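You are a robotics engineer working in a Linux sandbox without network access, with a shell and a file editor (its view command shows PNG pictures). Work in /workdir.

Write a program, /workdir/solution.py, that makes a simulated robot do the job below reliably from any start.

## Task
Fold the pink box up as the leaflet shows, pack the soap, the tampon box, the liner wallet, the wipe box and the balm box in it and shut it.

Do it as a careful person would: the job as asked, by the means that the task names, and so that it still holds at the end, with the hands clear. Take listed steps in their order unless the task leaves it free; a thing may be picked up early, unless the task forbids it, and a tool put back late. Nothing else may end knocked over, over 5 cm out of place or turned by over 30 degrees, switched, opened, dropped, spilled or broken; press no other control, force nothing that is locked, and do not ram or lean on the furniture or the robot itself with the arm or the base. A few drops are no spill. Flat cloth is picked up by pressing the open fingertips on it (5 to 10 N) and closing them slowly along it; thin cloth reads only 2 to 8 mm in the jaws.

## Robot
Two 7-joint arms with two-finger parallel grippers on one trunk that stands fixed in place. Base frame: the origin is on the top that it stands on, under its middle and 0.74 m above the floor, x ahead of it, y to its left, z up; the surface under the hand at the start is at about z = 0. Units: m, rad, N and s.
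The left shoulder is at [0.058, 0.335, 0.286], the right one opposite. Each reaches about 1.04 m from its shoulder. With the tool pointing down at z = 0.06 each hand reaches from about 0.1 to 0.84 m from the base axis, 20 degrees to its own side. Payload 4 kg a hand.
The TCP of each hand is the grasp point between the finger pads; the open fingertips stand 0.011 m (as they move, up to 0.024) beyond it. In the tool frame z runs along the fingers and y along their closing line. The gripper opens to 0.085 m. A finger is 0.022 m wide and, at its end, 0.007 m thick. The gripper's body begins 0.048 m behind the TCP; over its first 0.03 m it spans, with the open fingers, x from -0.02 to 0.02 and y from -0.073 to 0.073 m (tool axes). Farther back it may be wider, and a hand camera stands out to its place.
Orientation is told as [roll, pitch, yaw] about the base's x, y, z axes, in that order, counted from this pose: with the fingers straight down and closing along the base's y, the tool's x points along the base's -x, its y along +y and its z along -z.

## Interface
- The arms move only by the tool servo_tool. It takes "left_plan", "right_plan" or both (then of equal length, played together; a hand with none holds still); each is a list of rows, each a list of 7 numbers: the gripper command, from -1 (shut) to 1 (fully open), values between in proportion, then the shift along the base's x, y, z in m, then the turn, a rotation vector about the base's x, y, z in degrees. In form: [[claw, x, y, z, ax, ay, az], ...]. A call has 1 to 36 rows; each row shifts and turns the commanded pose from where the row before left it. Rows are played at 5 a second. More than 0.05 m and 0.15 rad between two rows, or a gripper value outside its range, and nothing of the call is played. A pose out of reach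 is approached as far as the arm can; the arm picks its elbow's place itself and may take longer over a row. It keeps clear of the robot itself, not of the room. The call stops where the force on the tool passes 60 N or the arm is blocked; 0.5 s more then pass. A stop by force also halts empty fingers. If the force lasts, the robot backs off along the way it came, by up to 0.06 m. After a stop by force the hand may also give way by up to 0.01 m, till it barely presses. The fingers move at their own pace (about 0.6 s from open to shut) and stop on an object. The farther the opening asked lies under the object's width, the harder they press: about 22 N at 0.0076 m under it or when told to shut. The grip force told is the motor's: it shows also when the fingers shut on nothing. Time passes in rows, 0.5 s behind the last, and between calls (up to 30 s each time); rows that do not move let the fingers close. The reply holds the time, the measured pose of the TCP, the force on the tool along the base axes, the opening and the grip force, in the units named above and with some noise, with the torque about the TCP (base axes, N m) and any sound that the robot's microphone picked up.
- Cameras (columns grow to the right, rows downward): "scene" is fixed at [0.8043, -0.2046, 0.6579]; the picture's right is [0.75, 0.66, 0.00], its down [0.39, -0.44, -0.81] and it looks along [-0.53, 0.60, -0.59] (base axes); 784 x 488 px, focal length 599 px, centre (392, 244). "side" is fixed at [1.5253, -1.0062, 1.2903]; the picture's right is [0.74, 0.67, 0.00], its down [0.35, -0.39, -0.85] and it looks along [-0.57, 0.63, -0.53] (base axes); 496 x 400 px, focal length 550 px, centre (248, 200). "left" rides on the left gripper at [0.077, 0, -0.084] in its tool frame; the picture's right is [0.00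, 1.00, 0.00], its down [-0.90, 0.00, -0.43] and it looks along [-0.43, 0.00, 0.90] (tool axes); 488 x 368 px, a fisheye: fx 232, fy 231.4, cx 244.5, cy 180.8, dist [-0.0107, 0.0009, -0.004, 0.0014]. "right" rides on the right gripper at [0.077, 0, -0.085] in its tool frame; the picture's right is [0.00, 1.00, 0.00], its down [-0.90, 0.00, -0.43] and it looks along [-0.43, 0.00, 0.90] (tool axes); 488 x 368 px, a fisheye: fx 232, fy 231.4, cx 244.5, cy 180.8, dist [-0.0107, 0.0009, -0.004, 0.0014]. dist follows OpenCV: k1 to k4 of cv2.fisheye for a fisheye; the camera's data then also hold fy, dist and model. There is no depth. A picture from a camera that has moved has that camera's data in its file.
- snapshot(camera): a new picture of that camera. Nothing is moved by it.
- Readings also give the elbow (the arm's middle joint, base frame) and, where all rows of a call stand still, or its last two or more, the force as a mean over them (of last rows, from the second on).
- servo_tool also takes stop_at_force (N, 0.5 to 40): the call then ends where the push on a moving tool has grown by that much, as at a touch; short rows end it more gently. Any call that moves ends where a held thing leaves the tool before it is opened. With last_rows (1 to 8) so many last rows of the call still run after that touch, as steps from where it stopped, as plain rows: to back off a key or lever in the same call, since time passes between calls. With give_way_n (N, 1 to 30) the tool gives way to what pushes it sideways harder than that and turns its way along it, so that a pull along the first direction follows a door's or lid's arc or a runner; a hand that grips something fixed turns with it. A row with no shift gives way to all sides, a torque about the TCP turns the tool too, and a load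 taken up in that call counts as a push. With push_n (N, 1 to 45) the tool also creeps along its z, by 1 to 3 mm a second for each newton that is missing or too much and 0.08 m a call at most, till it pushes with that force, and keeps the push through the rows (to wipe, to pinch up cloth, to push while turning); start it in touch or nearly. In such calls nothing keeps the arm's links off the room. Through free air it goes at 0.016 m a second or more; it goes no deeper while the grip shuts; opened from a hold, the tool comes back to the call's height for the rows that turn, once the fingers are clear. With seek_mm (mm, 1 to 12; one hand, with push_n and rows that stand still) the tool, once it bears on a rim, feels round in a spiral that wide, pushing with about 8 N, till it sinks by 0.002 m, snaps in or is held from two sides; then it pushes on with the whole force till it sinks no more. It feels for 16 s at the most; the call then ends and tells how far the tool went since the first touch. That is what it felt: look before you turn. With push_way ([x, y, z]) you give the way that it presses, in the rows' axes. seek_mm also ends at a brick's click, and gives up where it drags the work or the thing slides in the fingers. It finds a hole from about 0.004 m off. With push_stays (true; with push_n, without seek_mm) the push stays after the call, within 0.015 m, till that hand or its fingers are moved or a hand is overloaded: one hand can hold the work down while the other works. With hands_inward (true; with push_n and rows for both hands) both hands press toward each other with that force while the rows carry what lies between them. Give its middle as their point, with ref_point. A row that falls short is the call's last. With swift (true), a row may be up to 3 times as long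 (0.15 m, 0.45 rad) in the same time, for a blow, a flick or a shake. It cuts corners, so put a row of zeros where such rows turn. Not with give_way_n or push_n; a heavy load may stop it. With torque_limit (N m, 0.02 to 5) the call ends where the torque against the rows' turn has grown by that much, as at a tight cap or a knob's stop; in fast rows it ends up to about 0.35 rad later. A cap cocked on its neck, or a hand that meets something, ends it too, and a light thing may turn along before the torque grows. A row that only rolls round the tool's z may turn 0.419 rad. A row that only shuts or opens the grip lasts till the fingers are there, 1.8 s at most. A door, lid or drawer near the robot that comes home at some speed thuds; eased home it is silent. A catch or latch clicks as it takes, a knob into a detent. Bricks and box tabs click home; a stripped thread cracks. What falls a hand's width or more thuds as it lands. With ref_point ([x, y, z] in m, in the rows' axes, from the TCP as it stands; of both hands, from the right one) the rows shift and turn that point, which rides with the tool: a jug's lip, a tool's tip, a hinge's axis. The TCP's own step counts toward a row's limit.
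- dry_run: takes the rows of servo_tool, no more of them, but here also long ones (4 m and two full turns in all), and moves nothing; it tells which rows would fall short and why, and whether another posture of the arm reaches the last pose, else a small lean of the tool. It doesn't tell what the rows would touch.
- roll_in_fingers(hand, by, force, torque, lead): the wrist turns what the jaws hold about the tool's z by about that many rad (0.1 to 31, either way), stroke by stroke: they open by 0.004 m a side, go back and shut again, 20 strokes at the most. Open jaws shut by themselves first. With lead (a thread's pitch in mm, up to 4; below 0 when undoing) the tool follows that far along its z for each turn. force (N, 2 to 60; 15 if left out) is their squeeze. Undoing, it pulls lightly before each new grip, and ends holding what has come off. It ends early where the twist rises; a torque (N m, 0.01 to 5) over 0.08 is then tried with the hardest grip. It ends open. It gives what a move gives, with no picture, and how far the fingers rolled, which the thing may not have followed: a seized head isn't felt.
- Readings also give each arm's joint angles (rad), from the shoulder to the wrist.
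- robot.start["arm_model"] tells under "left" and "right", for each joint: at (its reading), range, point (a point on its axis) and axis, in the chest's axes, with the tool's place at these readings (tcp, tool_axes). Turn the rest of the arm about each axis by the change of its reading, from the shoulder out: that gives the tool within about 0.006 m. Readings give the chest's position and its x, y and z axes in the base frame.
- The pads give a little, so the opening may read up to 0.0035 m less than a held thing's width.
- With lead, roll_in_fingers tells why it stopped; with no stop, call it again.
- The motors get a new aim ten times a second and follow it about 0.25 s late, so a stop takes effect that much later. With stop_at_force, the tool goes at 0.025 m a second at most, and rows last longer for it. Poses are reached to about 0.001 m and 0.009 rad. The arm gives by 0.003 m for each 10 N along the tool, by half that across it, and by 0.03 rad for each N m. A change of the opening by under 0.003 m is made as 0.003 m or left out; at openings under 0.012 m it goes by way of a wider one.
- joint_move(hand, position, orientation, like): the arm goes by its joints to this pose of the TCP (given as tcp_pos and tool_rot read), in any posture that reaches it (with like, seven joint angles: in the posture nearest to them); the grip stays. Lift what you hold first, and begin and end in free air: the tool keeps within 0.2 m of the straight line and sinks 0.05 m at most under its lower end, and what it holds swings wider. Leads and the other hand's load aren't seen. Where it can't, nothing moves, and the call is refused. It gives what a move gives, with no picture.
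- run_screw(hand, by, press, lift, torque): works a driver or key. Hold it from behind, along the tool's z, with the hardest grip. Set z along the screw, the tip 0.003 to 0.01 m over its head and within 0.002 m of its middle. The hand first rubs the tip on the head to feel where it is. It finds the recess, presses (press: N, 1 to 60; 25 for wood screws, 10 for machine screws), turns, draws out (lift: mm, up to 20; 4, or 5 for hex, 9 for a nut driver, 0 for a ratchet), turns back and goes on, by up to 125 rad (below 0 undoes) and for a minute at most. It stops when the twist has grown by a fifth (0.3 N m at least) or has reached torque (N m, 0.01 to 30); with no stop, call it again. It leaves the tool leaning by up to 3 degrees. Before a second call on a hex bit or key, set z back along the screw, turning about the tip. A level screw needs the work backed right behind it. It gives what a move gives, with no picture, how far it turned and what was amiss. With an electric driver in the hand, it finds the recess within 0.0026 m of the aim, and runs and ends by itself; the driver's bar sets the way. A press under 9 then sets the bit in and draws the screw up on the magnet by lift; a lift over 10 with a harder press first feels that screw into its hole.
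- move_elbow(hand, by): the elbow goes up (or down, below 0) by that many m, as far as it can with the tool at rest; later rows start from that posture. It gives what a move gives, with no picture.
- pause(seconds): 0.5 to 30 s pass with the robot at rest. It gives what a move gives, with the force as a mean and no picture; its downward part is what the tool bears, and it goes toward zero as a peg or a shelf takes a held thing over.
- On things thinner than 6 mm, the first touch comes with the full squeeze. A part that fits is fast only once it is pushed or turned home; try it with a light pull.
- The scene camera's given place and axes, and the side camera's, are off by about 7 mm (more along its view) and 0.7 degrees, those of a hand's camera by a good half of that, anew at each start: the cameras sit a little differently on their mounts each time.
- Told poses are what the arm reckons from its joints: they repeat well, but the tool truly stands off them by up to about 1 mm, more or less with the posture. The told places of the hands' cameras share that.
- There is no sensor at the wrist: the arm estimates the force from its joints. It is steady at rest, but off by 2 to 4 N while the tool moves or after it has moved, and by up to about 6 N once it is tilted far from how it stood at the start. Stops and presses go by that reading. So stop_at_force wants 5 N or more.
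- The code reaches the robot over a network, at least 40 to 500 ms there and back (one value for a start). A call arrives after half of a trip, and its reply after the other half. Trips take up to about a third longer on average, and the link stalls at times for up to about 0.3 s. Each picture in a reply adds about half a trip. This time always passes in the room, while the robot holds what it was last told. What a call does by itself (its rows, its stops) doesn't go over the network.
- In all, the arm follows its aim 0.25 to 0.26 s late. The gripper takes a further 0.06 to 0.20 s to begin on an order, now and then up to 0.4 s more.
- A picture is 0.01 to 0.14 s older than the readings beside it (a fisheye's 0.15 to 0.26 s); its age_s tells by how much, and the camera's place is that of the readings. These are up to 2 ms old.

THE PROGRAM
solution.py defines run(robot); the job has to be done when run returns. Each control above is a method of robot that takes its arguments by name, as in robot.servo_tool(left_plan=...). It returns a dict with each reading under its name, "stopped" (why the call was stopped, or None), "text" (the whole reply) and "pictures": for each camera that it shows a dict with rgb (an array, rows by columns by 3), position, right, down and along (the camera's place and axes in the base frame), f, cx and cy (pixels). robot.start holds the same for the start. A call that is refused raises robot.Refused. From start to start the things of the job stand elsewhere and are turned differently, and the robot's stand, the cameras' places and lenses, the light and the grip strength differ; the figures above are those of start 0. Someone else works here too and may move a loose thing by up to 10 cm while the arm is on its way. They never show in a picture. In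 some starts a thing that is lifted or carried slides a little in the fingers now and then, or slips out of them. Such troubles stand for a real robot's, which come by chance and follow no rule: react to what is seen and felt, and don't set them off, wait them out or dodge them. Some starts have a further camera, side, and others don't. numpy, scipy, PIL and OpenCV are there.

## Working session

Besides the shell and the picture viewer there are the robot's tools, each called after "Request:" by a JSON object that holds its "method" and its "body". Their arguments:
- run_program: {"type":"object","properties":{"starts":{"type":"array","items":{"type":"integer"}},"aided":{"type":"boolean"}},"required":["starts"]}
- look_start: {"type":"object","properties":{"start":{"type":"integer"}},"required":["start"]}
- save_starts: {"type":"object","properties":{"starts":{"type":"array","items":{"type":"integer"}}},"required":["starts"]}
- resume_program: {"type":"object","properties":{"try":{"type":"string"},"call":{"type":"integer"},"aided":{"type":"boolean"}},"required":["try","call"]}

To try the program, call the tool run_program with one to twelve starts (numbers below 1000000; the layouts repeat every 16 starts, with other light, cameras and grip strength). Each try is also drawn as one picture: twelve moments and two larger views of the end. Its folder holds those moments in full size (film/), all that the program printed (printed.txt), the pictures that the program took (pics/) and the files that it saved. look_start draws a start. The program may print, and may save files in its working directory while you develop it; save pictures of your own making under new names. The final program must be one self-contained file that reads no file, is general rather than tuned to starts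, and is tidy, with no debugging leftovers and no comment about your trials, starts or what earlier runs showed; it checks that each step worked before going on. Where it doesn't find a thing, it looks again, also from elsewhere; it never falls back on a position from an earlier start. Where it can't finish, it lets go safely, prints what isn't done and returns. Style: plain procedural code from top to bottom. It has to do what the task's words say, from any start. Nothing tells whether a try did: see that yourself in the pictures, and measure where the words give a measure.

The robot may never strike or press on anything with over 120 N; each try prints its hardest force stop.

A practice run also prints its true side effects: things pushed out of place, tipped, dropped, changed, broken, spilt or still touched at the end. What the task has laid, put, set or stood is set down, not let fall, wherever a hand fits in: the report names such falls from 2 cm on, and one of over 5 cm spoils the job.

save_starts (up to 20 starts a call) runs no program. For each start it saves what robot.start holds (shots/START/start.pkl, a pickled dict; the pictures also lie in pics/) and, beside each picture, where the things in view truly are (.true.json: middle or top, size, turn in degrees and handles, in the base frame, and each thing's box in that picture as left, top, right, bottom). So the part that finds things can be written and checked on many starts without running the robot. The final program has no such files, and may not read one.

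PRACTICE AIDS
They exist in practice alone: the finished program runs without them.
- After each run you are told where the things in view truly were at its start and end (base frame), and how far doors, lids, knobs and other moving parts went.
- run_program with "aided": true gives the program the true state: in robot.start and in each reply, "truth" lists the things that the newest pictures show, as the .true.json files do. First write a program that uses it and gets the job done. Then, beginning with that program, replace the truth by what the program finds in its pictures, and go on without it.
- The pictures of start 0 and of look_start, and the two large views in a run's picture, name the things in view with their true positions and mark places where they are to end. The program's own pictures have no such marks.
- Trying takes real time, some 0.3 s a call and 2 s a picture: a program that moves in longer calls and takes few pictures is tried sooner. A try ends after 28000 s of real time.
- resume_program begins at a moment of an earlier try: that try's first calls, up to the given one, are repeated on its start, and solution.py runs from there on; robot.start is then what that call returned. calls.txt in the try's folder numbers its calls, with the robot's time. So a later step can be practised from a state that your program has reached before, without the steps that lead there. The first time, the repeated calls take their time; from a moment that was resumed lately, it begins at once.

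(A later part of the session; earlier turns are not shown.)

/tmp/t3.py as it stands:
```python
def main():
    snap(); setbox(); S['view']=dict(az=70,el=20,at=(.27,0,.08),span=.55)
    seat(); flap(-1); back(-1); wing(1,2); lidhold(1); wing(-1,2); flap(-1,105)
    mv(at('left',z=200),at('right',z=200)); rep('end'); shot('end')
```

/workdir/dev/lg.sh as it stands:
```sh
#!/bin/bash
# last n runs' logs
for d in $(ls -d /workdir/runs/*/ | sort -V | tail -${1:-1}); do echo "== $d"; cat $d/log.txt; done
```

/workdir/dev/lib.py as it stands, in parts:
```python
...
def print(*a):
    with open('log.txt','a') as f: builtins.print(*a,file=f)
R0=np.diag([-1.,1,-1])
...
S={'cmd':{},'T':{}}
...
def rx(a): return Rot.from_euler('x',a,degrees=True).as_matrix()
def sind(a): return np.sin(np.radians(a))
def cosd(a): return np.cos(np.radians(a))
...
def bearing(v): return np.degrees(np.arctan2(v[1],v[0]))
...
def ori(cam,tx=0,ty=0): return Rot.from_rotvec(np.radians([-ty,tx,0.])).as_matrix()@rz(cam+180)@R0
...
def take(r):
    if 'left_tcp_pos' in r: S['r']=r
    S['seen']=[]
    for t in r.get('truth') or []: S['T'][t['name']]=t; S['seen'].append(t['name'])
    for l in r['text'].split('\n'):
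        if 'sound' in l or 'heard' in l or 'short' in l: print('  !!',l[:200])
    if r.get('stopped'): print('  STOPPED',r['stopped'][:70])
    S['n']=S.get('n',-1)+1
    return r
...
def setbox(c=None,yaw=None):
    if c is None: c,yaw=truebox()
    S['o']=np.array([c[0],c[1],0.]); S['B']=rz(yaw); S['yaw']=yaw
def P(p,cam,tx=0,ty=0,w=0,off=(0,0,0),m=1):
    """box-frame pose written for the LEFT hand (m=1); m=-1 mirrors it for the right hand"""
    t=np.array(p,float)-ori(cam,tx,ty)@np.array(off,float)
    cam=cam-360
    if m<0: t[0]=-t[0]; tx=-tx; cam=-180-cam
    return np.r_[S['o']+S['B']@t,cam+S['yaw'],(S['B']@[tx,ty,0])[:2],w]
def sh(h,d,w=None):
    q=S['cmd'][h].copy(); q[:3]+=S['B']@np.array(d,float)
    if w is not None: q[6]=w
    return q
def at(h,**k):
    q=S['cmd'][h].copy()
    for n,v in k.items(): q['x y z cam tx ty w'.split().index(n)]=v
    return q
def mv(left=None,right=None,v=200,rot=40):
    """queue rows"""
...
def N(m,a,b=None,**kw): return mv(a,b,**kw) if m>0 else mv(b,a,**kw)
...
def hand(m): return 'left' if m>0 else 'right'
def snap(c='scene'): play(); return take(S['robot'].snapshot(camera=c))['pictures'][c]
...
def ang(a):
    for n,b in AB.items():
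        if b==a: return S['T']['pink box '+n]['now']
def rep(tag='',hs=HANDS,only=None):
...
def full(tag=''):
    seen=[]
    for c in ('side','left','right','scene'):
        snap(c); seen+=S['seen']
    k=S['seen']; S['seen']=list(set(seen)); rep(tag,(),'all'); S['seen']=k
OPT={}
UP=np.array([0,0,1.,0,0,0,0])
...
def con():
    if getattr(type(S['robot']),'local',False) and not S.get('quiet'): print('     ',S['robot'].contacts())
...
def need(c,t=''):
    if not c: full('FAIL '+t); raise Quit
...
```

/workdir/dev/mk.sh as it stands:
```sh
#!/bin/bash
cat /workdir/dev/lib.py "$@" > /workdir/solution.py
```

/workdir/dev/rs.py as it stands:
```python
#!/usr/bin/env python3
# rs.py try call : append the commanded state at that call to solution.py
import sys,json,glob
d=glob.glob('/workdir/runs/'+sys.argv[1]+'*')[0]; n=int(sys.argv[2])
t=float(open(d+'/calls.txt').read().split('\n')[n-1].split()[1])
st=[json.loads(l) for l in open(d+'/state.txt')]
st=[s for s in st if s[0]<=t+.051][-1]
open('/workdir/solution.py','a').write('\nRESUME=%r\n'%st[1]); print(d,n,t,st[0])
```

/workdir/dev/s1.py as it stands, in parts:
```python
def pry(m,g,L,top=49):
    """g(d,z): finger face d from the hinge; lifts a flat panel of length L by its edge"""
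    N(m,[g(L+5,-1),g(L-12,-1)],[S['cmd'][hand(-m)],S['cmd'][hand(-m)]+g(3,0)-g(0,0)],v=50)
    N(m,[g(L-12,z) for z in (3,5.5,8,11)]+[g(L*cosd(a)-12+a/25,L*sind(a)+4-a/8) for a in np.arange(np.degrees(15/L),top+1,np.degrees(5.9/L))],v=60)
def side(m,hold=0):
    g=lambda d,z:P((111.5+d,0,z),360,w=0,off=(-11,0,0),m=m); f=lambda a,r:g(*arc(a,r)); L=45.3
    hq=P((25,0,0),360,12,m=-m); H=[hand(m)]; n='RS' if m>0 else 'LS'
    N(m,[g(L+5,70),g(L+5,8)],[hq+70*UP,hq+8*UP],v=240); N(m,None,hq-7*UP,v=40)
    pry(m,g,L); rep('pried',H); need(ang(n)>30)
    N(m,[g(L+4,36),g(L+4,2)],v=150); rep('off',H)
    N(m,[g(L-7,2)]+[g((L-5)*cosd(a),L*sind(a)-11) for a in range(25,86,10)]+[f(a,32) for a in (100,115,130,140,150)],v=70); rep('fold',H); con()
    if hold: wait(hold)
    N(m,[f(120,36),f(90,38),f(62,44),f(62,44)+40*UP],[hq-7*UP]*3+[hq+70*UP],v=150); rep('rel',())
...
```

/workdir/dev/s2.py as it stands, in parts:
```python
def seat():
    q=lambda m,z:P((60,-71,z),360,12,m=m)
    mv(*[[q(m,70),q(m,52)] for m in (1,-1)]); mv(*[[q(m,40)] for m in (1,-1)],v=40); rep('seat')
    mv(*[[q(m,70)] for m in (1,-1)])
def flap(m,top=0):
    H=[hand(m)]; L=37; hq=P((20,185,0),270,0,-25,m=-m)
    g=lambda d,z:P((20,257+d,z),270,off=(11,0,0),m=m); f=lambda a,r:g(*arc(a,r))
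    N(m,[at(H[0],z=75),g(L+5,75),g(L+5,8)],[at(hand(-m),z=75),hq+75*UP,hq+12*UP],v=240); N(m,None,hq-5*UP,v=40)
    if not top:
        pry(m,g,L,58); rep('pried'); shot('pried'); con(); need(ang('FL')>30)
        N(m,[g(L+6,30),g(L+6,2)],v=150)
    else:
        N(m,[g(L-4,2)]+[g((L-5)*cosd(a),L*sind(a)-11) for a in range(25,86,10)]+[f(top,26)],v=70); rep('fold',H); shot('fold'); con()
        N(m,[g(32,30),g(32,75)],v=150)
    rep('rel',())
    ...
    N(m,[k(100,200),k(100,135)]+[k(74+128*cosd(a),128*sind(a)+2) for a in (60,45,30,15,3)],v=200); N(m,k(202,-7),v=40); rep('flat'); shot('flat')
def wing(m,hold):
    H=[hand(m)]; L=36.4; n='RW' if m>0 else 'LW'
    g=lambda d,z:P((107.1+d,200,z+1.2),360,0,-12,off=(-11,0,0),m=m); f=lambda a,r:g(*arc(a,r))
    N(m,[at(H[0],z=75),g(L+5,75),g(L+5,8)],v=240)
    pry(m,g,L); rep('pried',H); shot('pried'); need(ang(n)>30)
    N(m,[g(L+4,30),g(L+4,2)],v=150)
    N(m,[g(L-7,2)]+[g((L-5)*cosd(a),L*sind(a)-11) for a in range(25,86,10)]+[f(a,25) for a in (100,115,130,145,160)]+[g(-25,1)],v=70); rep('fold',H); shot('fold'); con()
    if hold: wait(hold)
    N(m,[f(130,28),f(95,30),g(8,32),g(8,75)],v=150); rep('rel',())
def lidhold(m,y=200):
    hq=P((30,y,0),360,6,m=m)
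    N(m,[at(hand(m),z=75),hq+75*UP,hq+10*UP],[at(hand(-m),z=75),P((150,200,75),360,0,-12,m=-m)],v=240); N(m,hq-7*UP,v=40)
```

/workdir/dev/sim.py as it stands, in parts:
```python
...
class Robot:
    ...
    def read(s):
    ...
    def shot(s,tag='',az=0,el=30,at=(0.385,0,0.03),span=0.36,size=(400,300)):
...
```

View /tmp/film.png

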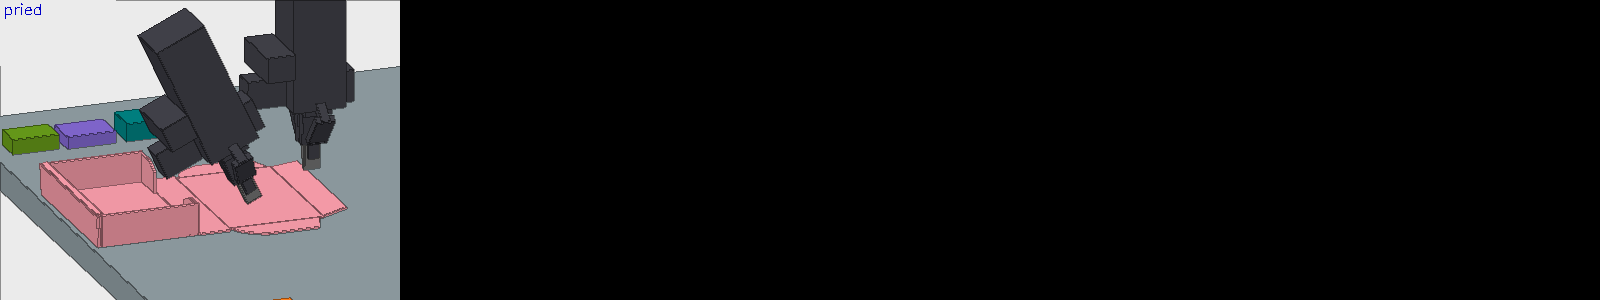

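```bash
cd /workdir && python3 - <<'EOF'
s=open('dev/s1.py').read()
a=s.index('def pry'); b=s.index('def side')
s=s[:a]+'''def pry(m,g,L,top=49,ov=12):
    """g(d,z): finger face d from the hinge; lifts a flat panel of length L by its edge"""
    N(m,[g(L+5,-1),g(L-ov,-1)],[S['cmd'][hand(-m)],S['cmd'][hand(-m)]+g(ov/4,0)-g(0,0)],v=50)
    for q in [g(L-ov,z) for z in (3,5.5,8,11)]+[g(L*cosd(a)-ov+a/25,L*sind(a)+4-a/8) for a in np.arange(np.degrees(15/L),top+1,np.degrees(5.9/L))]:
        N(m,q,v=60)
        if 'v' in OPT: rep('p')
'''+s[b:]
open('dev/s1.py','w').write(s)
EOF
python3 dev/sim.py dev/s1.py dev/s2.py /tmp/t3.py tray=1 rev=1 v=1 | sed "s/'inner wall[^,]*,//g"
```

```text
[2|4s] seat L(61 -70 49.7)e(0.7 1.0 9.7)f(1 2 23)w0 R(-61 -70 49.7)e(-0.7 1.0 9.7)f(-1 2 23)w0 LS=90 RS=90 LFE=90 RFE=90 LBE=90 RBE=90 FW=88 WT=87 IW=77
[3|10s] p L(20 185 6.9)e(0.3 -3.2 12.0)f(1 -6 29)w0 R(-20 304 2.2)e(-0.3 10.6 -0.8)f(-1 19 -2)w0 WT=78 FL=3
[4|10s] p L(20 185 6.9)e(0.3 -3.1 12.0)f(0 -6 29)w0 R(-20 303 4.8)e(-0.3 10.1 -0.7)f(-1 18 -2)w0 FL=7
[5|11s] p L(20 185 6.9)e(0.2 -3.0 12.0)f(0 -5 29)w0 R(-20 303 7.3)e(-0.3 9.5 -0.7)f(-1 17 -2)w0 box(1 -1 2 y0.2 t0) IW=78 FL=10
[6|11s] p L(20 185 6.9)e(0.2 -2.8 12.0)f(0 -5 29)w0 R(-20 302 10.3)e(-0.3 8.7 -0.7)f(-1 16 -2)w0 box(1 -1 2 y0.2 t0) FL=13
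[7|12s] p L(20 185 6.9)e(0.2 -2.6 12.0)f(0 -5 29)w0 R(-20 294 15.3)e(-0.3 2.6 -0.4)f(0 5 -1)w0 box(1 -2 2 y0.2 t0) FL=0
[8|12s] p L(20 186 6.9)e(0.2 -2.3 12.0)f(0 -4 29)w0 R(-20 289 19.5)e(-0.2 0.5 -0.3)f(0 1 -1)w0 box(1 -2 2 y0.2 t0)
[9|13s] p L(20 186 6.9)e(0.2 -2.0 12.0)f(0 -4 29)w0 R(-20 286 23.0)e(-0.1 0.5 -0.3)f(0 1 -1)w0 box(1 -2 2 y0.2 t0)
[10|14s] p L(20 186 6.9)e(0.1 -1.8 12.0)f(0 -3 29)w0 R(-20 282 26.0)e(-0.1 0.5 -0.3)f(0 1 -1)w0 box(1 -1 2 y0.2 t0)
[10|14s] pried L(20 186 6.9)e(0.1 -1.8 12.0)f(0 -3 29)w0 R(-20 282 26.0)e(-0.1 0.5 -0.3)f(0 1 -1)w0 box(1 -1 2 y0.2 t0)
      {  'lid/leftaf': 14.4, 'lid/leftbf': 14.3}
[14|14s] FAIL  box(1 -1 2 y0.2 t0) LS=90 RS=90 LFE=90 RFE=90 LBE=90 RBE=90 FW=87 WT=78 IW=78 BW=0 LID=0 LW=0 RW=0 FL=1
real 2s
```

```bash
cd /workdir && sed -i 's/pry(m,g,L,58)/pry(m,g,L,58,18)/; s/N(m,None,hq-5\*UP,v=40)/N(m,None,hq-7*UP,v=40)/' dev/s2.py
python3 dev/sim.py dev/s1.py dev/s2.py /tmp/t3.py tray=1 rev=1 save=lid | sed "s/'inner wall[^,]*,//g"
```

```text
[2|4s] seat L(61 -70 49.7)e(0.7 1.0 9.7)f(1 2 23)w0 R(-61 -70 49.7)e(-0.7 1.0 9.7)f(-1 2 23)w0 LS=90 RS=90 LFE=90 RFE=90 LBE=90 RBE=90 FW=88 WT=87 IW=77
[3|11s] pried L(20 185 6.9)e(0.3 -4.6 13.9)f(0 -8 33)w0 R(-21 281 27.9)e(-0.5 5.5 1.6)f(-1 10 4)w0 box(2 -2 2 y0.5 t0) WT=78 IW=78 FL=14
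      {  'lid/leftaf': 16.5, 'lid/leftbf': 16.8}
[7|11s] FAIL  box(2 -2 2 y0.5 t0) LS=90 RS=90 LFE=90 RFE=90 LBE=90 RBE=90 FW=87 WT=78 IW=78 BW=0 LID=0 LW=0 RW=0 FL=14
real 3s
```

View /tmp/film.png

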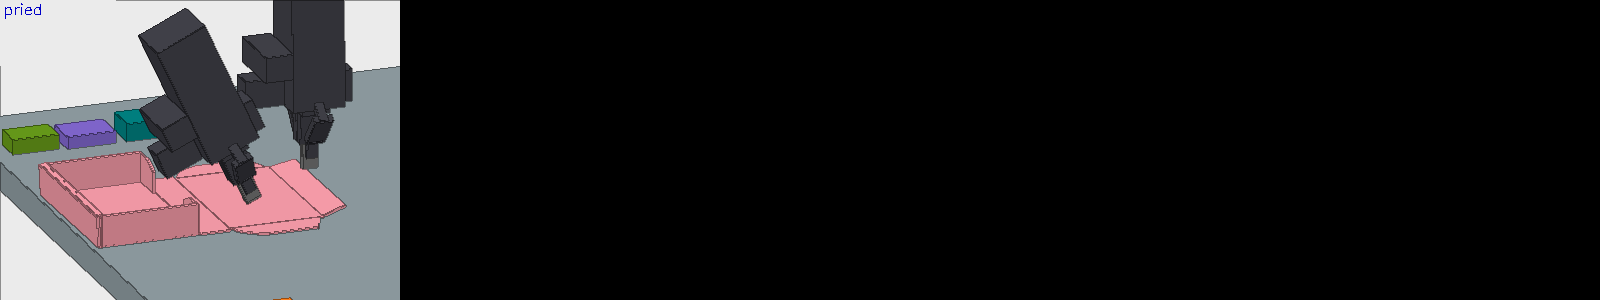

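```bash
cd /workdir && python3 - <<'EOF'
s=open('dev/s1.py').read()
s=s.replace("[g(L-ov,z) for z in (3,5.5,8,11)]+[g(L*cosd(a)-ov+a/25,L*sind(a)+4-a/8) for a in np.arange(np.degrees(15/L),top+1,np.degrees(5.9/L))]","[g((L-ov+a/25)*cosd(a),(L-ov+a/25)*sind(a)) for a in np.array([.09,.18,.28,.4,.55,.7,.85,1])*(top+12)]")
open('dev/s1.py','w').write(s)
EOF
sed -i 's/pry(m,g,L,58,18)/pry(m,g,L,58,17)/' dev/s2.py
python3 dev/sim.py dev/s1.py dev/s2.py /tmp/t3.py tray=1 rev=1 save=lid | sed "s/'inner wall[^,]*,//g"
```

```text
[2|4s] seat L(61 -70 49.7)e(0.7 1.0 9.7)f(1 2 23)w0 R(-61 -70 49.7)e(-0.7 1.0 9.7)f(-1 2 23)w0 LS=90 RS=90 LFE=90 RFE=90 LBE=90 RBE=90 FW=88 WT=87 IW=77
[3|11s] pried L(20 184 6.8)e(0.3 -4.7 13.9)f(0 -8 33)w0 R(-21 291 26.4)e(-0.7 15.2 5.0)f(-1 27 12)w0 box(2 -3 2 y0.6 t0) WT=78 IW=78 FL=42
      {  'lid/leftaf': 16.5, 'lid/leftbf': 16.9, 'rightaf/lid flap': 12.3, 'rightbf/lid flap': 15.9}
[4|12s] rel box(2 -3 2 y0.6 t0) FL=10
[5|17s] edge R(-20 300 11.9)e(-0.1 5.8 -0.1)f(0 10 0)w0 box(2 -3 1 y0.6 t0) LID=2 FL=18
      {  'rightaf/lid flap': 4.8, 'rightbf/lid flap': 4.9}
[6|20s] 42 R(-20 209 154.6)e(0.2 3.0 0.9)f(0 5 2)w0 box(2 -4 1 y0.7 t0) BW=16 LID=39 FL=28
[7|21s] up R(-20 42 149.0)e(0.4 10.2 2.0)f(1 18 5)w0 box(2 -4 1 y0.8 t0) BW=37 LID=86 FL=-20
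[8|25s] rest R(-30 215 224.7)e(0.4 0.4 -0.3)f(1 1 -1)w0 box(2 -4 1 y0.8 t0) BW=9 LID=41 FL=2
[9|28s] flat L(10 -5 6.1)e(0.0 -0.2 10.1)f(0 0 24)w0 R(-30 201 3.4)e(0.2 -1.3 10.4)f(0 -2 25)w0 box(2 -4 1 y0.8 t0) BW=0 LID=-0
[10|33s] pried L(141 200 28.0)e(9.4 -0.3 3.3)f(17 0 8)w0 box(1 3 41 y0.8 t22) BW=6 LID=15 RW=46
[11|36s] fold L(93 200 6.6)e(0.4 -0.3 4.4)f(1 0 11)w0 box(0 4 42 y0.8 t23) RW=170
      {  'lid/rightaf': 12.4, 'lid/rightbf': 12.5, 'leftaf/right lid wing': 7.7, 'leftbf/right lid wing': 1.9}
[13|38s] rel box(0 4 43 y0.8 t23) RW=100
[14|43s] pried R(-132 200 24.4)e(-0.5 0.1 -0.3)f(-1 0 -1)w0 box(-16 -24 40 y20.0 t22) RW=98
[18|43s] FAIL  box(-16 -24 40 y20.0 t22) LS=90 RS=90 LFE=90 RFE=90 LBE=89 RBE=89 FW=87 WT=79 IW=79 BW=7 LID=15 LW=0 RW=98 FL=2
real 12s
```

View /tmp/film.png

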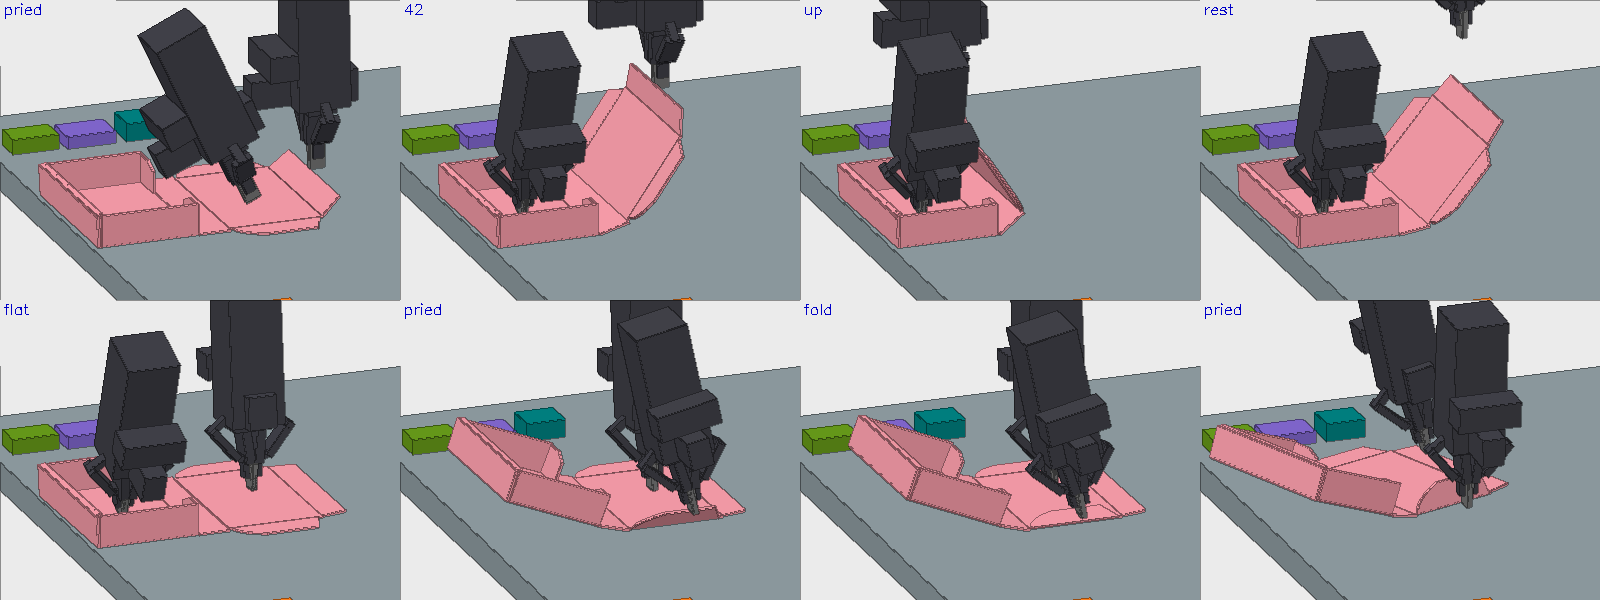

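```bash
cd /workdir && python3 - <<'EOF'
s=open('dev/s2.py').read()
a=s.index('def flap'); b=s.index('def wing')
s=s[:a]+'''def turn(p,c,a):
    """(y,z) point p turned about c; a>0 lifts the back"""
    y,z=p[0]-c[0],p[1]-c[1]; return c[0]+y*cosd(a)-z*sind(a),c[1]+y*sind(a)+z*cosd(a)
TOE,HINGE=(-75.5,0),(74,1.5)
def wall(a,w=0,dz=0): return P((35,*turn((-70.5,12+dz),TOE if a>0 else HINGE,a)),360,0,-a,w=w)
def back():
    def top(t,b,r=189,w=0):
        y,z=turn(HINGE,TOE,t); return P((35,y+r*cosd(t+b),z+r*sind(t+b)),360,0,90-t-b,w=w,m=-1)
    mv([wall(0,30,58),wall(0,30)],[at('right',z=150),P((200,40,250),360,w=80,m=-1)],v=240); mv([wall(0)]*4); rep('grip',['left'])
    mv([wall(a)-2*UP for a in range(-8,-49,-8)]); rep('bent',['left']); shot('bent')
    mv([wall(a) for a in range(-40,1,8)]); rep('level',['left'])
    b=float(OPT.get('b',16))
    mv([wall(a) for a in np.arange(7.5,46,7.5)]); mv(None,[top(45,b,250,80)+[0,-120,0,0,0,0,0],top(45,b,250,80)]); rep('nose'); shot('nose'); snap('right')
    mv(None,[top(45,b,189,80)]+[top(45,b)]*3); rep('pinch'); shot('pinch')
    mv([wall(t) for t in np.linspace(45,0,10)[1:]],[top(t,c,191) for t,c in np.linspace((45,b),(0,93),10)[1:]]); rep('up'); shot('up'); need(ang('BW')>70)
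    f=lambda a:P((35,74+184*cosd(a),7.5+184*sind(a)),360,m=-1)
    mv(None,[f(a) for a in range(80,-1,-10)]); mv(None,f(0)-9*UP,v=40); rep('flat'); shot('flat')
    for a in (10,20,30):
        mv(wall(-a)); rep('ease',['left']); print(np.round(S['B'].T@S['r'].get('left_moment',[0,0,0]),2))
    mv([wall(-30,50)]*3+[wall(-30,50,60)]); rep('free'); shot('free')
'''+s[b:]
s=s.replace("N(m,[at(H[0],z=75),g(L+5,75),g(L+5,8)],v=240)\n    pry(m,g,L); rep('pried',H); shot('pried'); need(ang(n)","z=max(75,S['cmd'][H[0]][2]); N(m,[at(H[0],z=z),g(L+5,z),g(L+5,8)],v=240)\n    pry(m,g,L); rep('pried',H); shot('pried'); need(ang(n)")
s=s.replace("107.1+d,200,","107.1+d,220,").replace("def lidhold(m,y=200)","def lidhold(m,y=195)")
s=s[:s.index('def lidhold')]+'''def lidhold(m,y=205):
    hq=P((55,y,0),360,6,m=m); o=hand(-m)
    N(m,[at(hand(m),z=75),hq+75*UP,hq+10*UP],v=240); N(m,hq-7*UP,v=40); con()
    N(m,None,[at(o,z=8),at(o,z=8,w=40),at(o,z=8,w=40),at(o,z=75,w=40)])
'''
open('dev/s2.py','w').write(s)
EOF
cat > /tmp/t3.py <<'EOF'
def main():
    snap(); setbox(); S['view']=dict(az=70,el=20,at=(.3,0,.13),span=.65)
    seat(); back(); wing(1,2); lidhold(1); wing(-1,2)
    mv(at('left',z=200),at('right',z=200)); rep('end'); shot('end')
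EOF
python3 dev/sim.py dev/s1.py dev/s2.py /tmp/t3.py tray=1 rev=1 save=lid top=1 edge=.53| sed "s/'inner wall[^,]*,//g"
```

```text
[2|4s] seat L(61 -70 49.7)e(0.7 1.0 9.7)f(1 2 23)w0 R(-61 -70 49.7)e(-0.7 1.0 9.7)f(-1 2 23)w0 LS=90 RS=90 LFE=90 RFE=90 LBE=90 RBE=90 FW=88 WT=87 IW=77
[3|7s] grip L(35 -70 13.5)e(0.3 0.1 1.8)f(0 0 4)w9 FW=89 WT=91 IW=91
[4|8s] bent L(35 -18 116.1)e(0.2 -3.0 2.6)f(0 -5 6)w9 box(0 24 57 y0.0 t45) FW=91 BW=41 LID=4
[5|10s] level L(35 -69 13.1)e(0.1 1.4 1.4)f(0 3 3)w9 box(0 3 1 y-0.0 t0) FW=89 BW=11 LID=0
[6|13s] nose L(35 -80 11.7)e(0.0 0.2 -0.1)f(0 0 0)w9 R(-36 150 325.0)e(-1.4 -0.4 -0.2)f(-2 -1 -1)w79 box(0 -21 53 y-0.3 t44) BW=9
[8|15s] pinch L(35 -80 11.9)e(0.0 0.1 0.0)f(0 0 0)w9 R(-35 120 271.5)e(-0.2 -0.2 -0.5)f(0 0 -1)w3 box(0 -21 54 y-0.1 t44) BW=15 LID=3
[9|17s] up L(35 -72 12.7)e(0.1 -1.5 1.0)f(0 -3 2)w9 R(-35 66 192.4)e(-0.3 1.8 0.2)f(-1 3 1)w3 box(0 0 4 y0.1 t2) FW=90 BW=75 LID=20 FL=-3
[10|20s] flat L(35 -71 12.7)e(0.1 -0.3 0.9)f(0 -1 2)w9 R(-35 258 2.7)e(-0.1 -0.0 4.3)f(0 0 10)w3 FW=89 BW=2 LID=-2 FL=89
[11|21s] ease L(35 -67 37.1)e(0.1 -0.2 0.5)f(0 0 1)w9 box(0 2 14 y-0.0 t10) BW=10 LID=-0
[0. 0. 0.]
[12|21s] ease L(35 -58 60.9)e(0.1 -0.2 0.4)f(0 0 1)w9 box(0 5 27 y-0.1 t20) BW=20
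[0. 0. 0.]
[13|22s] ease L(35 -46 82.8)e(0.1 -0.4 0.3)f(0 -1 1)w9 box(0 10 39 y-0.1 t30) BW=29
[0. 0. 0.]
[14|24s] free L(35 -17 134.2)e(0.0 -0.7 -0.4)f(0 -1 -1)w49 R(-35 258 2.7)e(-0.0 0.1 4.3)f(0 0 10)w3 box(0 6 27 y-0.0 t20) FW=87 WT=80 IW=80 BW=20
   REACH left 0.254 [0.17  0.159 0.033]
   REACH left 0.252 [0.17  0.159 0.024]
[15|29s] pried L(139 219 26.5)e(7.7 -0.7 1.8)f(14 -1 4)w0 box(-8 6 27 y-0.6 t20) RW=41
   REACH left 0.253 [0.17  0.158 0.027]
[16|32s] fold L(94 220 6.6)e(1.2 -0.1 4.4)f(2 0 11)w0 box(-4 5 26 y-0.2 t20) RW=170
      {  'lid/rightbf': 15.9, 'rightaf/lid flap': 10.4, 'rightbf/lid flap': 26.0, 'leftaf/right lid wing': 6.5, 'leftbf/right lid wing': 3.4}
[18|34s] rel box(0 5 27 y-0.0 t20) RW=100
      {  'lid/rightbf': 19.1, 'rightaf/lid flap': 36.2, 'rightbf/lid flap': 23.6}
   REACH right 0.254 [ 0.17  -0.16   0.033]
   REACH right 0.252 [ 0.17  -0.16   0.024]
[19|40s] pried R(-141 220 28.1)e(-9.4 0.4 3.4)f(-17 1 8)w0 box(2 5 26 y-0.1 t20) LW=46 RW=96 FL=49
   REACH right 0.253 [ 0.17  -0.159  0.027]
[20|44s] fold R(-93 220 6.6)e(-0.4 -0.0 4.4)f(-1 0 11)w0 box(2 5 26 y-0.2 t20) LW=170
      {  'lid/leftaf': 12.6, 'lid/leftbf': 12.2, 'rightaf/left lid wing': 2.7, 'rightbf/left lid wing': 6.8}
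[22|46s] rel box(2 5 26 y-0.1 t20) LW=100 RW=94
[23|47s] end L(52 205 199.6)e(0.2 -0.0 -0.4)f(0 0 -1)w0 R(-126 220 199.6)e(0.2 0.0 -0.4)f(0 0 -1)w0 box(2 0 1 y-0.1 t0) LW=99
real 16s
```

View /tmp/film.png

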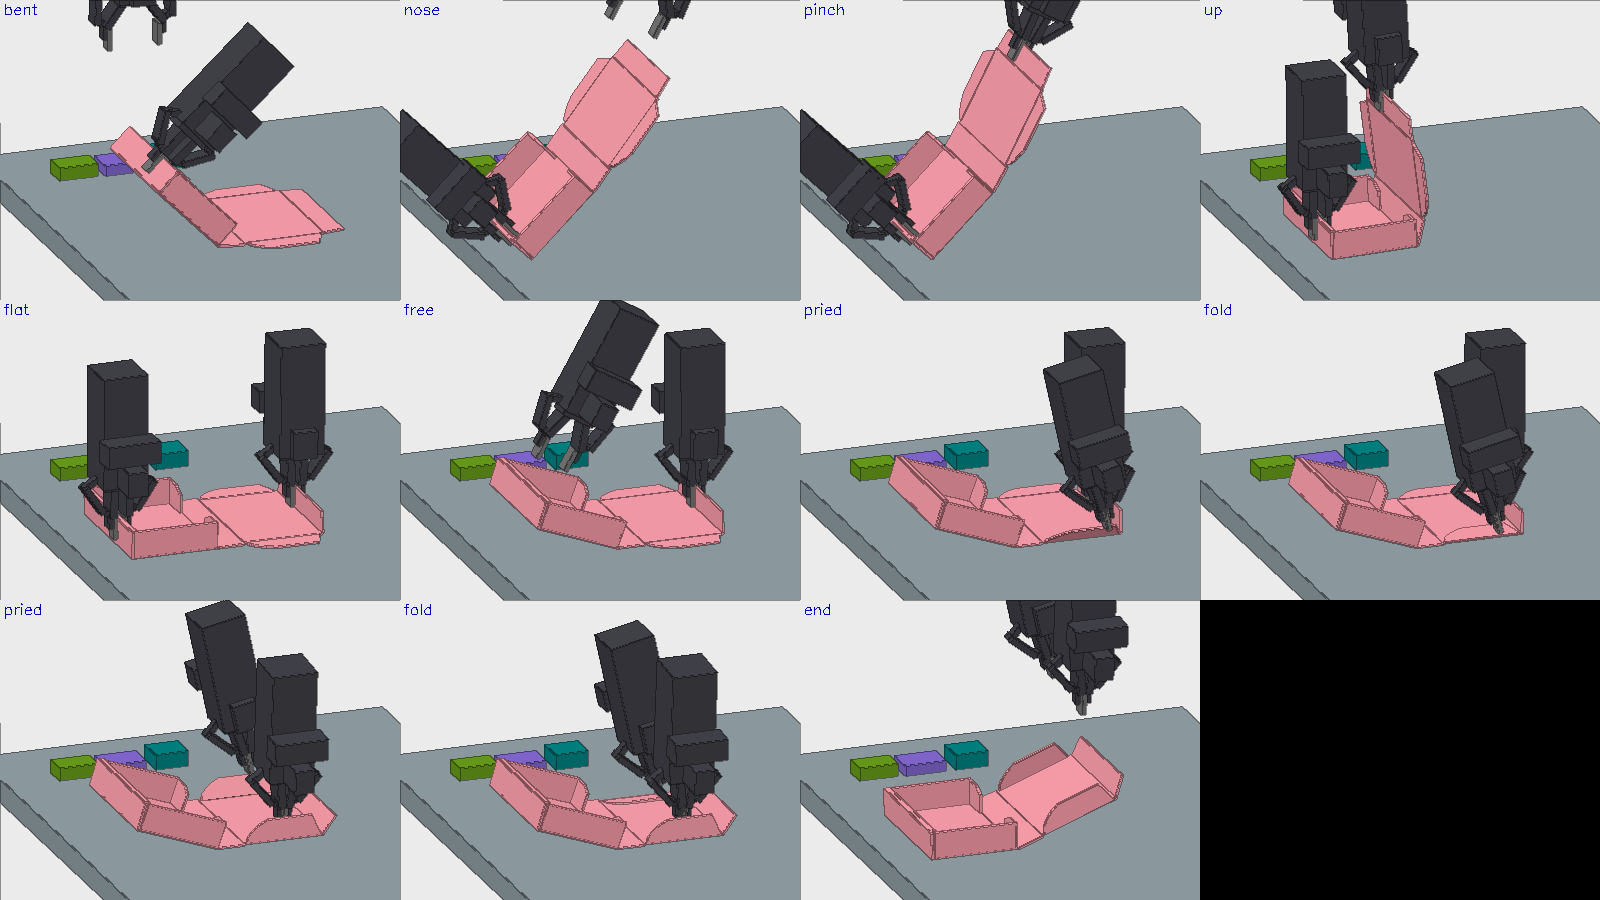

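```bash
cd /workdir && python3 - <<'EOF'
s=open('dev/lib.py').read()
s=s.replace("def sh(h,d","""def PR(p,pitch,out,w=0,m=1):
    \"\"\"jaws across Y; leans out by out, then the whole hand is pitched back (+Y) by pitch\"\"\"
    R=rx(-pitch)@ori(0,out); u=-R[:,2]; l=u[:2]/(np.hypot(*u[:2])+1e-12)*np.degrees(np.arctan2(np.hypot(*u[:2]),u[2]))
    return P(p,360+bearing((ori(-180,*l)@R0).T@R[:,0]),*l,w=w,m=m)
def sh(h,d""")
s=s.replace("    if r.get('stopped'): print","""    for k in r:
        if k not in S.setdefault('keys',set(r)) and 'left' not in k and 'right' not in k and 'chest' not in k and k!='time_s': print('  key',k,str(r[k])[:100])
    if r.get('stopped'): print""")
open('dev/lib.py','w').write(s)
s=open('dev/s2.py').read()
s=s.replace("return P((35,*turn((-70.5,12+dz),TOE if a>0 else HINGE,a)),360,0,-a,w=w)","return PR((30,*turn((-70.5,12+dz),TOE if a>0 else HINGE,a)),-a,10,w)")
s=s.replace("return P((35,y+r*cosd(t+b),z+r*sind(t+b)),360,0,90-t-b,w=w,m=-1)","return PR((35,y+r*cosd(t+b),z+r*sind(t+b)),max(90-t-b,-12),0,w,-1)")
s=s.replace("(0,93),10)[1:]]); rep('up')","(0,93),10)[1:]]); rep('93'); mv(None,[top(0,100,191),top(0,108,191)]); rep('up')")
s=s.replace("range(80,-1,-10)","range(90,-1,-10)")
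s=s.replace("    b=float(OPT.get('b',16))\n","")
s=s.replace("np.arange(7.5,46,7.5)]); mv(None","np.arange(7.5,46,7.5)]); rep('45',['left']); b=ang('BW')+.75*ang('LID')+2; mv(None")
s=s.replace("107.1+d,220,z+1.2),360,0,-12","107.1+d,215,z+1.2),360,0,-12")
open('dev/s2.py','w').write(s)
EOF
cat > dev/e3.py <<'EOF'
def main():
    snap(); setbox(); mv(at('left',z=75))
    seat(); rep('seated'); back(); wing(1,2); lidhold(1); wing(-1,4)
    mv(at('left',z=200),at('right',z=200)); full('end')
EOF
dev/mk.sh dev/s1.py dev/s2.py dev/e3.py; dev/rs.py 021 65
```

```text
/workdir/runs/021_start4 65 150.5 150.5
```

Request:
{"method": "resume_program", "body": {"try": "021_start4", "call": 65, "aided": true}}

```text
start 4: the program ran to its end; ended at 222 s after 30 calls; force stops 0; side effects: none; picture: runs/022_start4/film.png
truly, at the start (base frame, m): pink box middle [0.314, 0.242, 0.002], turned 99.0 degrees; soap middle [0.338, -0.088, 0.011], turned 148.0 degrees; pink box inside top [0.312, 0.241, 0.003], turned 99.0 degrees; tampon box middle [0.165, -0.156, 0.013], turned 158.0 degrees; liner wallet middle [0.315, 0.014, 0.009], turned -71.0 degrees; wipe box middle [0.405, 0.599, 0.01], turned -3.0 degrees; balm box middle [0.336, 0.46, 0.011], turned 140.0 degrees; pink box left side middle [0.334, 0.109, 0.002], turned to 0.0 degrees (shut 90.0, open 0.0); pink box left front ear middle [0.432, 0.124, 0.002], turned to -0.0 degrees (shut 90.0, open 0.0); pink box right front ear middle [0.392, 0.389, 0.002], turned to -0.0 degrees (shut 90.0, open 0.0); pink box left back ear middle [0.239, 0.095, 0.002], turned to 0.0 degrees (shut 90.0, open 0.0); pink box right side middle [0.294, 0.374, 0.002], turned to 0.0 degrees (shut 90.0,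 open 0.0); pink box left lid wing middle [0.144, 0.091, 0.002], turned to 0.0 degrees (shut 90.0, open 0.0); pink box front wall middle [0.41, 0.256, 0.002], turned to -0.0 degrees (shut 90.0, open 0.0); pink box wall top middle [0.435, 0.26, 0.002], turned to -0.0 degrees (shut 90.0, open 0.0); pink box inner wall middle [0.46, 0.264, 0.002], turned to -0.0 degrees (shut 90.0, open 0.0)
truly, at the end (base frame, m): pink box middle [0.401, -0.006, 0.002], turned 90.0 degrees; soap middle [0.409, -0.301, 0.011], turned 180.0 degrees; pink box inside top [0.399, -0.006, 0.003], turned 90.0 degrees; tampon box middle [0.253, -0.3, 0.013], turned 90.0 degrees; liner wallet middle [0.332, -0.301, 0.009], turned 180.0 degrees; wipe box middle [0.405, 0.599, 0.01], turned -3.0 degrees; balm box middle [0.336, 0.46, 0.011], turned 140.0 degrees; pink box lid flap middle [0.145, -0.006, 0.071], turned to 52.2 degrees (shut 90.0, open 0.0); pink box left lid wing middle [0.22, -0.11, 0.05], turned to 100.1 degrees (shut 90.0, open 0.0); pink box right lid wing middle [0.219, 0.099, 0.05], turned to 96.8 degrees (shut 90.0, open 0.0); pink box lid middle [0.217, -0.006, 0.033], turned to 2.9 degrees (shut 90.0, open 0.0); pink box right back ear middle [0.329, 0.08, 0.024], turned to 88.6 degrees (shut 90.0, open 0.0); pink box left back ear middle [0.33, -0.092, 0.024], turned to 88.2 degrees (shut 90.0, open 0.0); pink box back wall middle [0.305, -0.006, 0.007], turned to 14.4 degrees (shut 90.0, open 0.0); pink box left side middle [0.401, -0.117, 0.024], turned to 89.5 degrees (shut 90.0, open 0.0); pink box right side middle [0.401, 0.106, 0.024], turned to 89.5 degrees (shut 90.0, open 0.0)
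truly, parts that move: pink box left side turns from 90 (shut) to 0 (open) degrees: 0 at the start, 0 to 90.4 on the way, 89.5 at the end; pink box left front ear turns from 90 (shut) to 0 (open) degrees: -0 at the start, -0 to -0 on the way, -0 at the end; pink box right front ear turns from 90 (shut) to 0 (open) degrees: -0 at the start, -0 to -0 on the way, -0 at the end; pink box left back ear turns from 90 (shut) to 0 (open) degrees: 0 at the start, 0 to 88.8 on the way, 88.2 at the end; pink box right side turns from 90 (shut) to 0 (open) degrees: 0 at the start, 0 to 90.4 on the way, 89.5 at the end; pink box left lid wing turns from 90 (shut) to 0 (open) degrees: 0 at the start, 0 to 172 on the way, 100.1 at the end; pink box front wall turns from 90 (shut) to 0 (open) degrees: -0 at the start, -0 to 90.5 on the way, 89.4 at the end; pink box wall top turns from 90 (shut) to 0 (open) degrees: -0 at the start, -0 to 97.7 on the way, 91.1 at the end
```

```bash
cd /workdir && dev/lg.sh
```

```text
== /workdir/runs/022_start4/
  key taken 
  !! heard: click, click
  key heard click, click
[2|155s] seat L(60 -76 48.8)e(-0.1 -4.6 8.8)f(1 -1 14)w0 R(-59 -76 48.8)e(1.1 -4.7 8.8)f(-3 -2 17)w0 box(0 -1 9 y-0.2 t6) LS=90 RS=90 LBE=88 RBE=88 FW=89 WT=93 IW=86 BW=-1
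[3|156s] seated L(61 -71 70.7)e(1.1 0.1 0.7)f(1 -1 -2)w0 R(-60 -72 69.4)e(-0.3 -0.5 -0.6)f(-1 1 -1)w0 BW=-0
[4|160s] grip L(31 -71 12.6)e(1.4 -0.3 0.8)f(0 0 1)w10 IW=87
[5|162s] bent L(31 -15 115.8)e(1.4 0.0 2.3)f(0 1 2)w10 box(-1 26 57 y-0.2 t46) FW=90 BW=42 LID=4
[6|166s] level L(31 -71 13.2)e(0.6 -0.3 1.4)f(0 1 1)w10 BW=13 LID=-0
[7|168s] 45 L(31 -81 13.1)e(0.7 -1.1 1.2)f(2 0 -1)w10 box(-1 -23 55 y-0.0 t45) FW=90
[8|172s] nose L(30 -81 12.8)e(0.5 -0.9 1.0)f(2 0 -2)w10 R(-35 156 321.6)e(-0.4 -0.8 0.1)f(0 1 0)w80 box(-1 -23 55 y0.0 t45)
  key taken 
[10|175s] pinch L(30 -81 12.9)e(0.5 -0.8 1.1)f(2 0 -1)w10 R(-35 125 268.5)e(0.4 -1.1 -0.5)f(-1 1 0)w3 box(-1 -23 55 y0.1 t45)
[11|177s] 93 L(30 -72 12.8)e(0.3 -1.8 1.0)f(1 -2 -1)w9 R(-35 64 191.8)e(0.3 -0.6 -0.3)f(-3 1 0)w3 box(-2 -1 3 y-0.1 t1) BW=84 LID=10 FL=-2
[12|178s] up L(30 -73 12.8)e(0.5 -2.3 1.0)f(0 -2 0)w9 R(-35 16 181.9)e(0.4 0.4 -1.2)f(-1 4 1)w3 box(-2 -2 4 y0.1 t1) RBE=90 FW=90 BW=91 LID=21 FL=-10
[13|181s] flat L(30 -71 13.6)e(0.4 -0.9 1.8)f(1 1 -1)w10 R(-34 257 6.2)e(0.8 -1.1 7.8)f(-5 1 28)w3 box(-2 0 2 y-0.3 t0) RBE=89 FW=90 LID=0 FL=90
[14|183s] ease L(30 -67 37.0)e(0.4 -1.1 0.4)f(0 1 0)w9 box(-2 1 14 y-0.2 t9)
[-0.04  0.82 -0.17]
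[15|185s] ease L(30 -59 61.5)e(0.5 -1.1 1.0)f(1 2 -2)w9 box(-2 4 27 y-0.2 t19) LID=1
[-0.23  0.53 -0.23]
[16|186s] ease L(30 -47 83.6)e(0.4 -1.3 1.1)f(4 1 1)w9 box(-2 9 39 y-0.2 t29)
[-0.41  0.83 -0.35]
[17|188s] free L(31 -16 135.0)e(0.7 -0.6 0.3)f(0 1 0)w50 R(-34 257 5.7)e(1.0 -1.2 7.3)f(-4 1 27)w3 box(-2 3 24 y-0.1 t17) WT=91 BW=15
[18|193s] pried L(140 215 27.5)e(9.1 -0.5 2.8)f(22 -2 13)w0 box(-4 3 24 y-0.5 t17) RW=47
[19|197s] fold L(93 214 5.4)e(0.4 -0.7 3.2)f(2 -1 10)w0 box(-4 3 24 y-0.5 t17) RW=172
[21|202s] rel box(-4 3 24 y-0.5 t17) RW=97
[22|209s] pried R(-143 216 28.1)e(-11.3 0.8 3.4)f(-27 1 22)w0 box(-4 4 24 y-0.9 t17) LW=48 FL=52
[23|213s] fold R(-94 214 5.8)e(-1.0 -0.9 3.6)f(-6 1 14)w0 box(-4 4 24 y-0.9 t17) LW=172
[25|219s] rel box(-4 4 24 y-0.9 t17) LW=100
  key taken 
  key taken 
  key taken 
  key taken 
[30|221s] end box(-4 0 2 y-0.9 t0) LS=90 RS=90 LBE=88 RBE=89 BW=14 LID=3 LW=100 RW=97 FL=52
```

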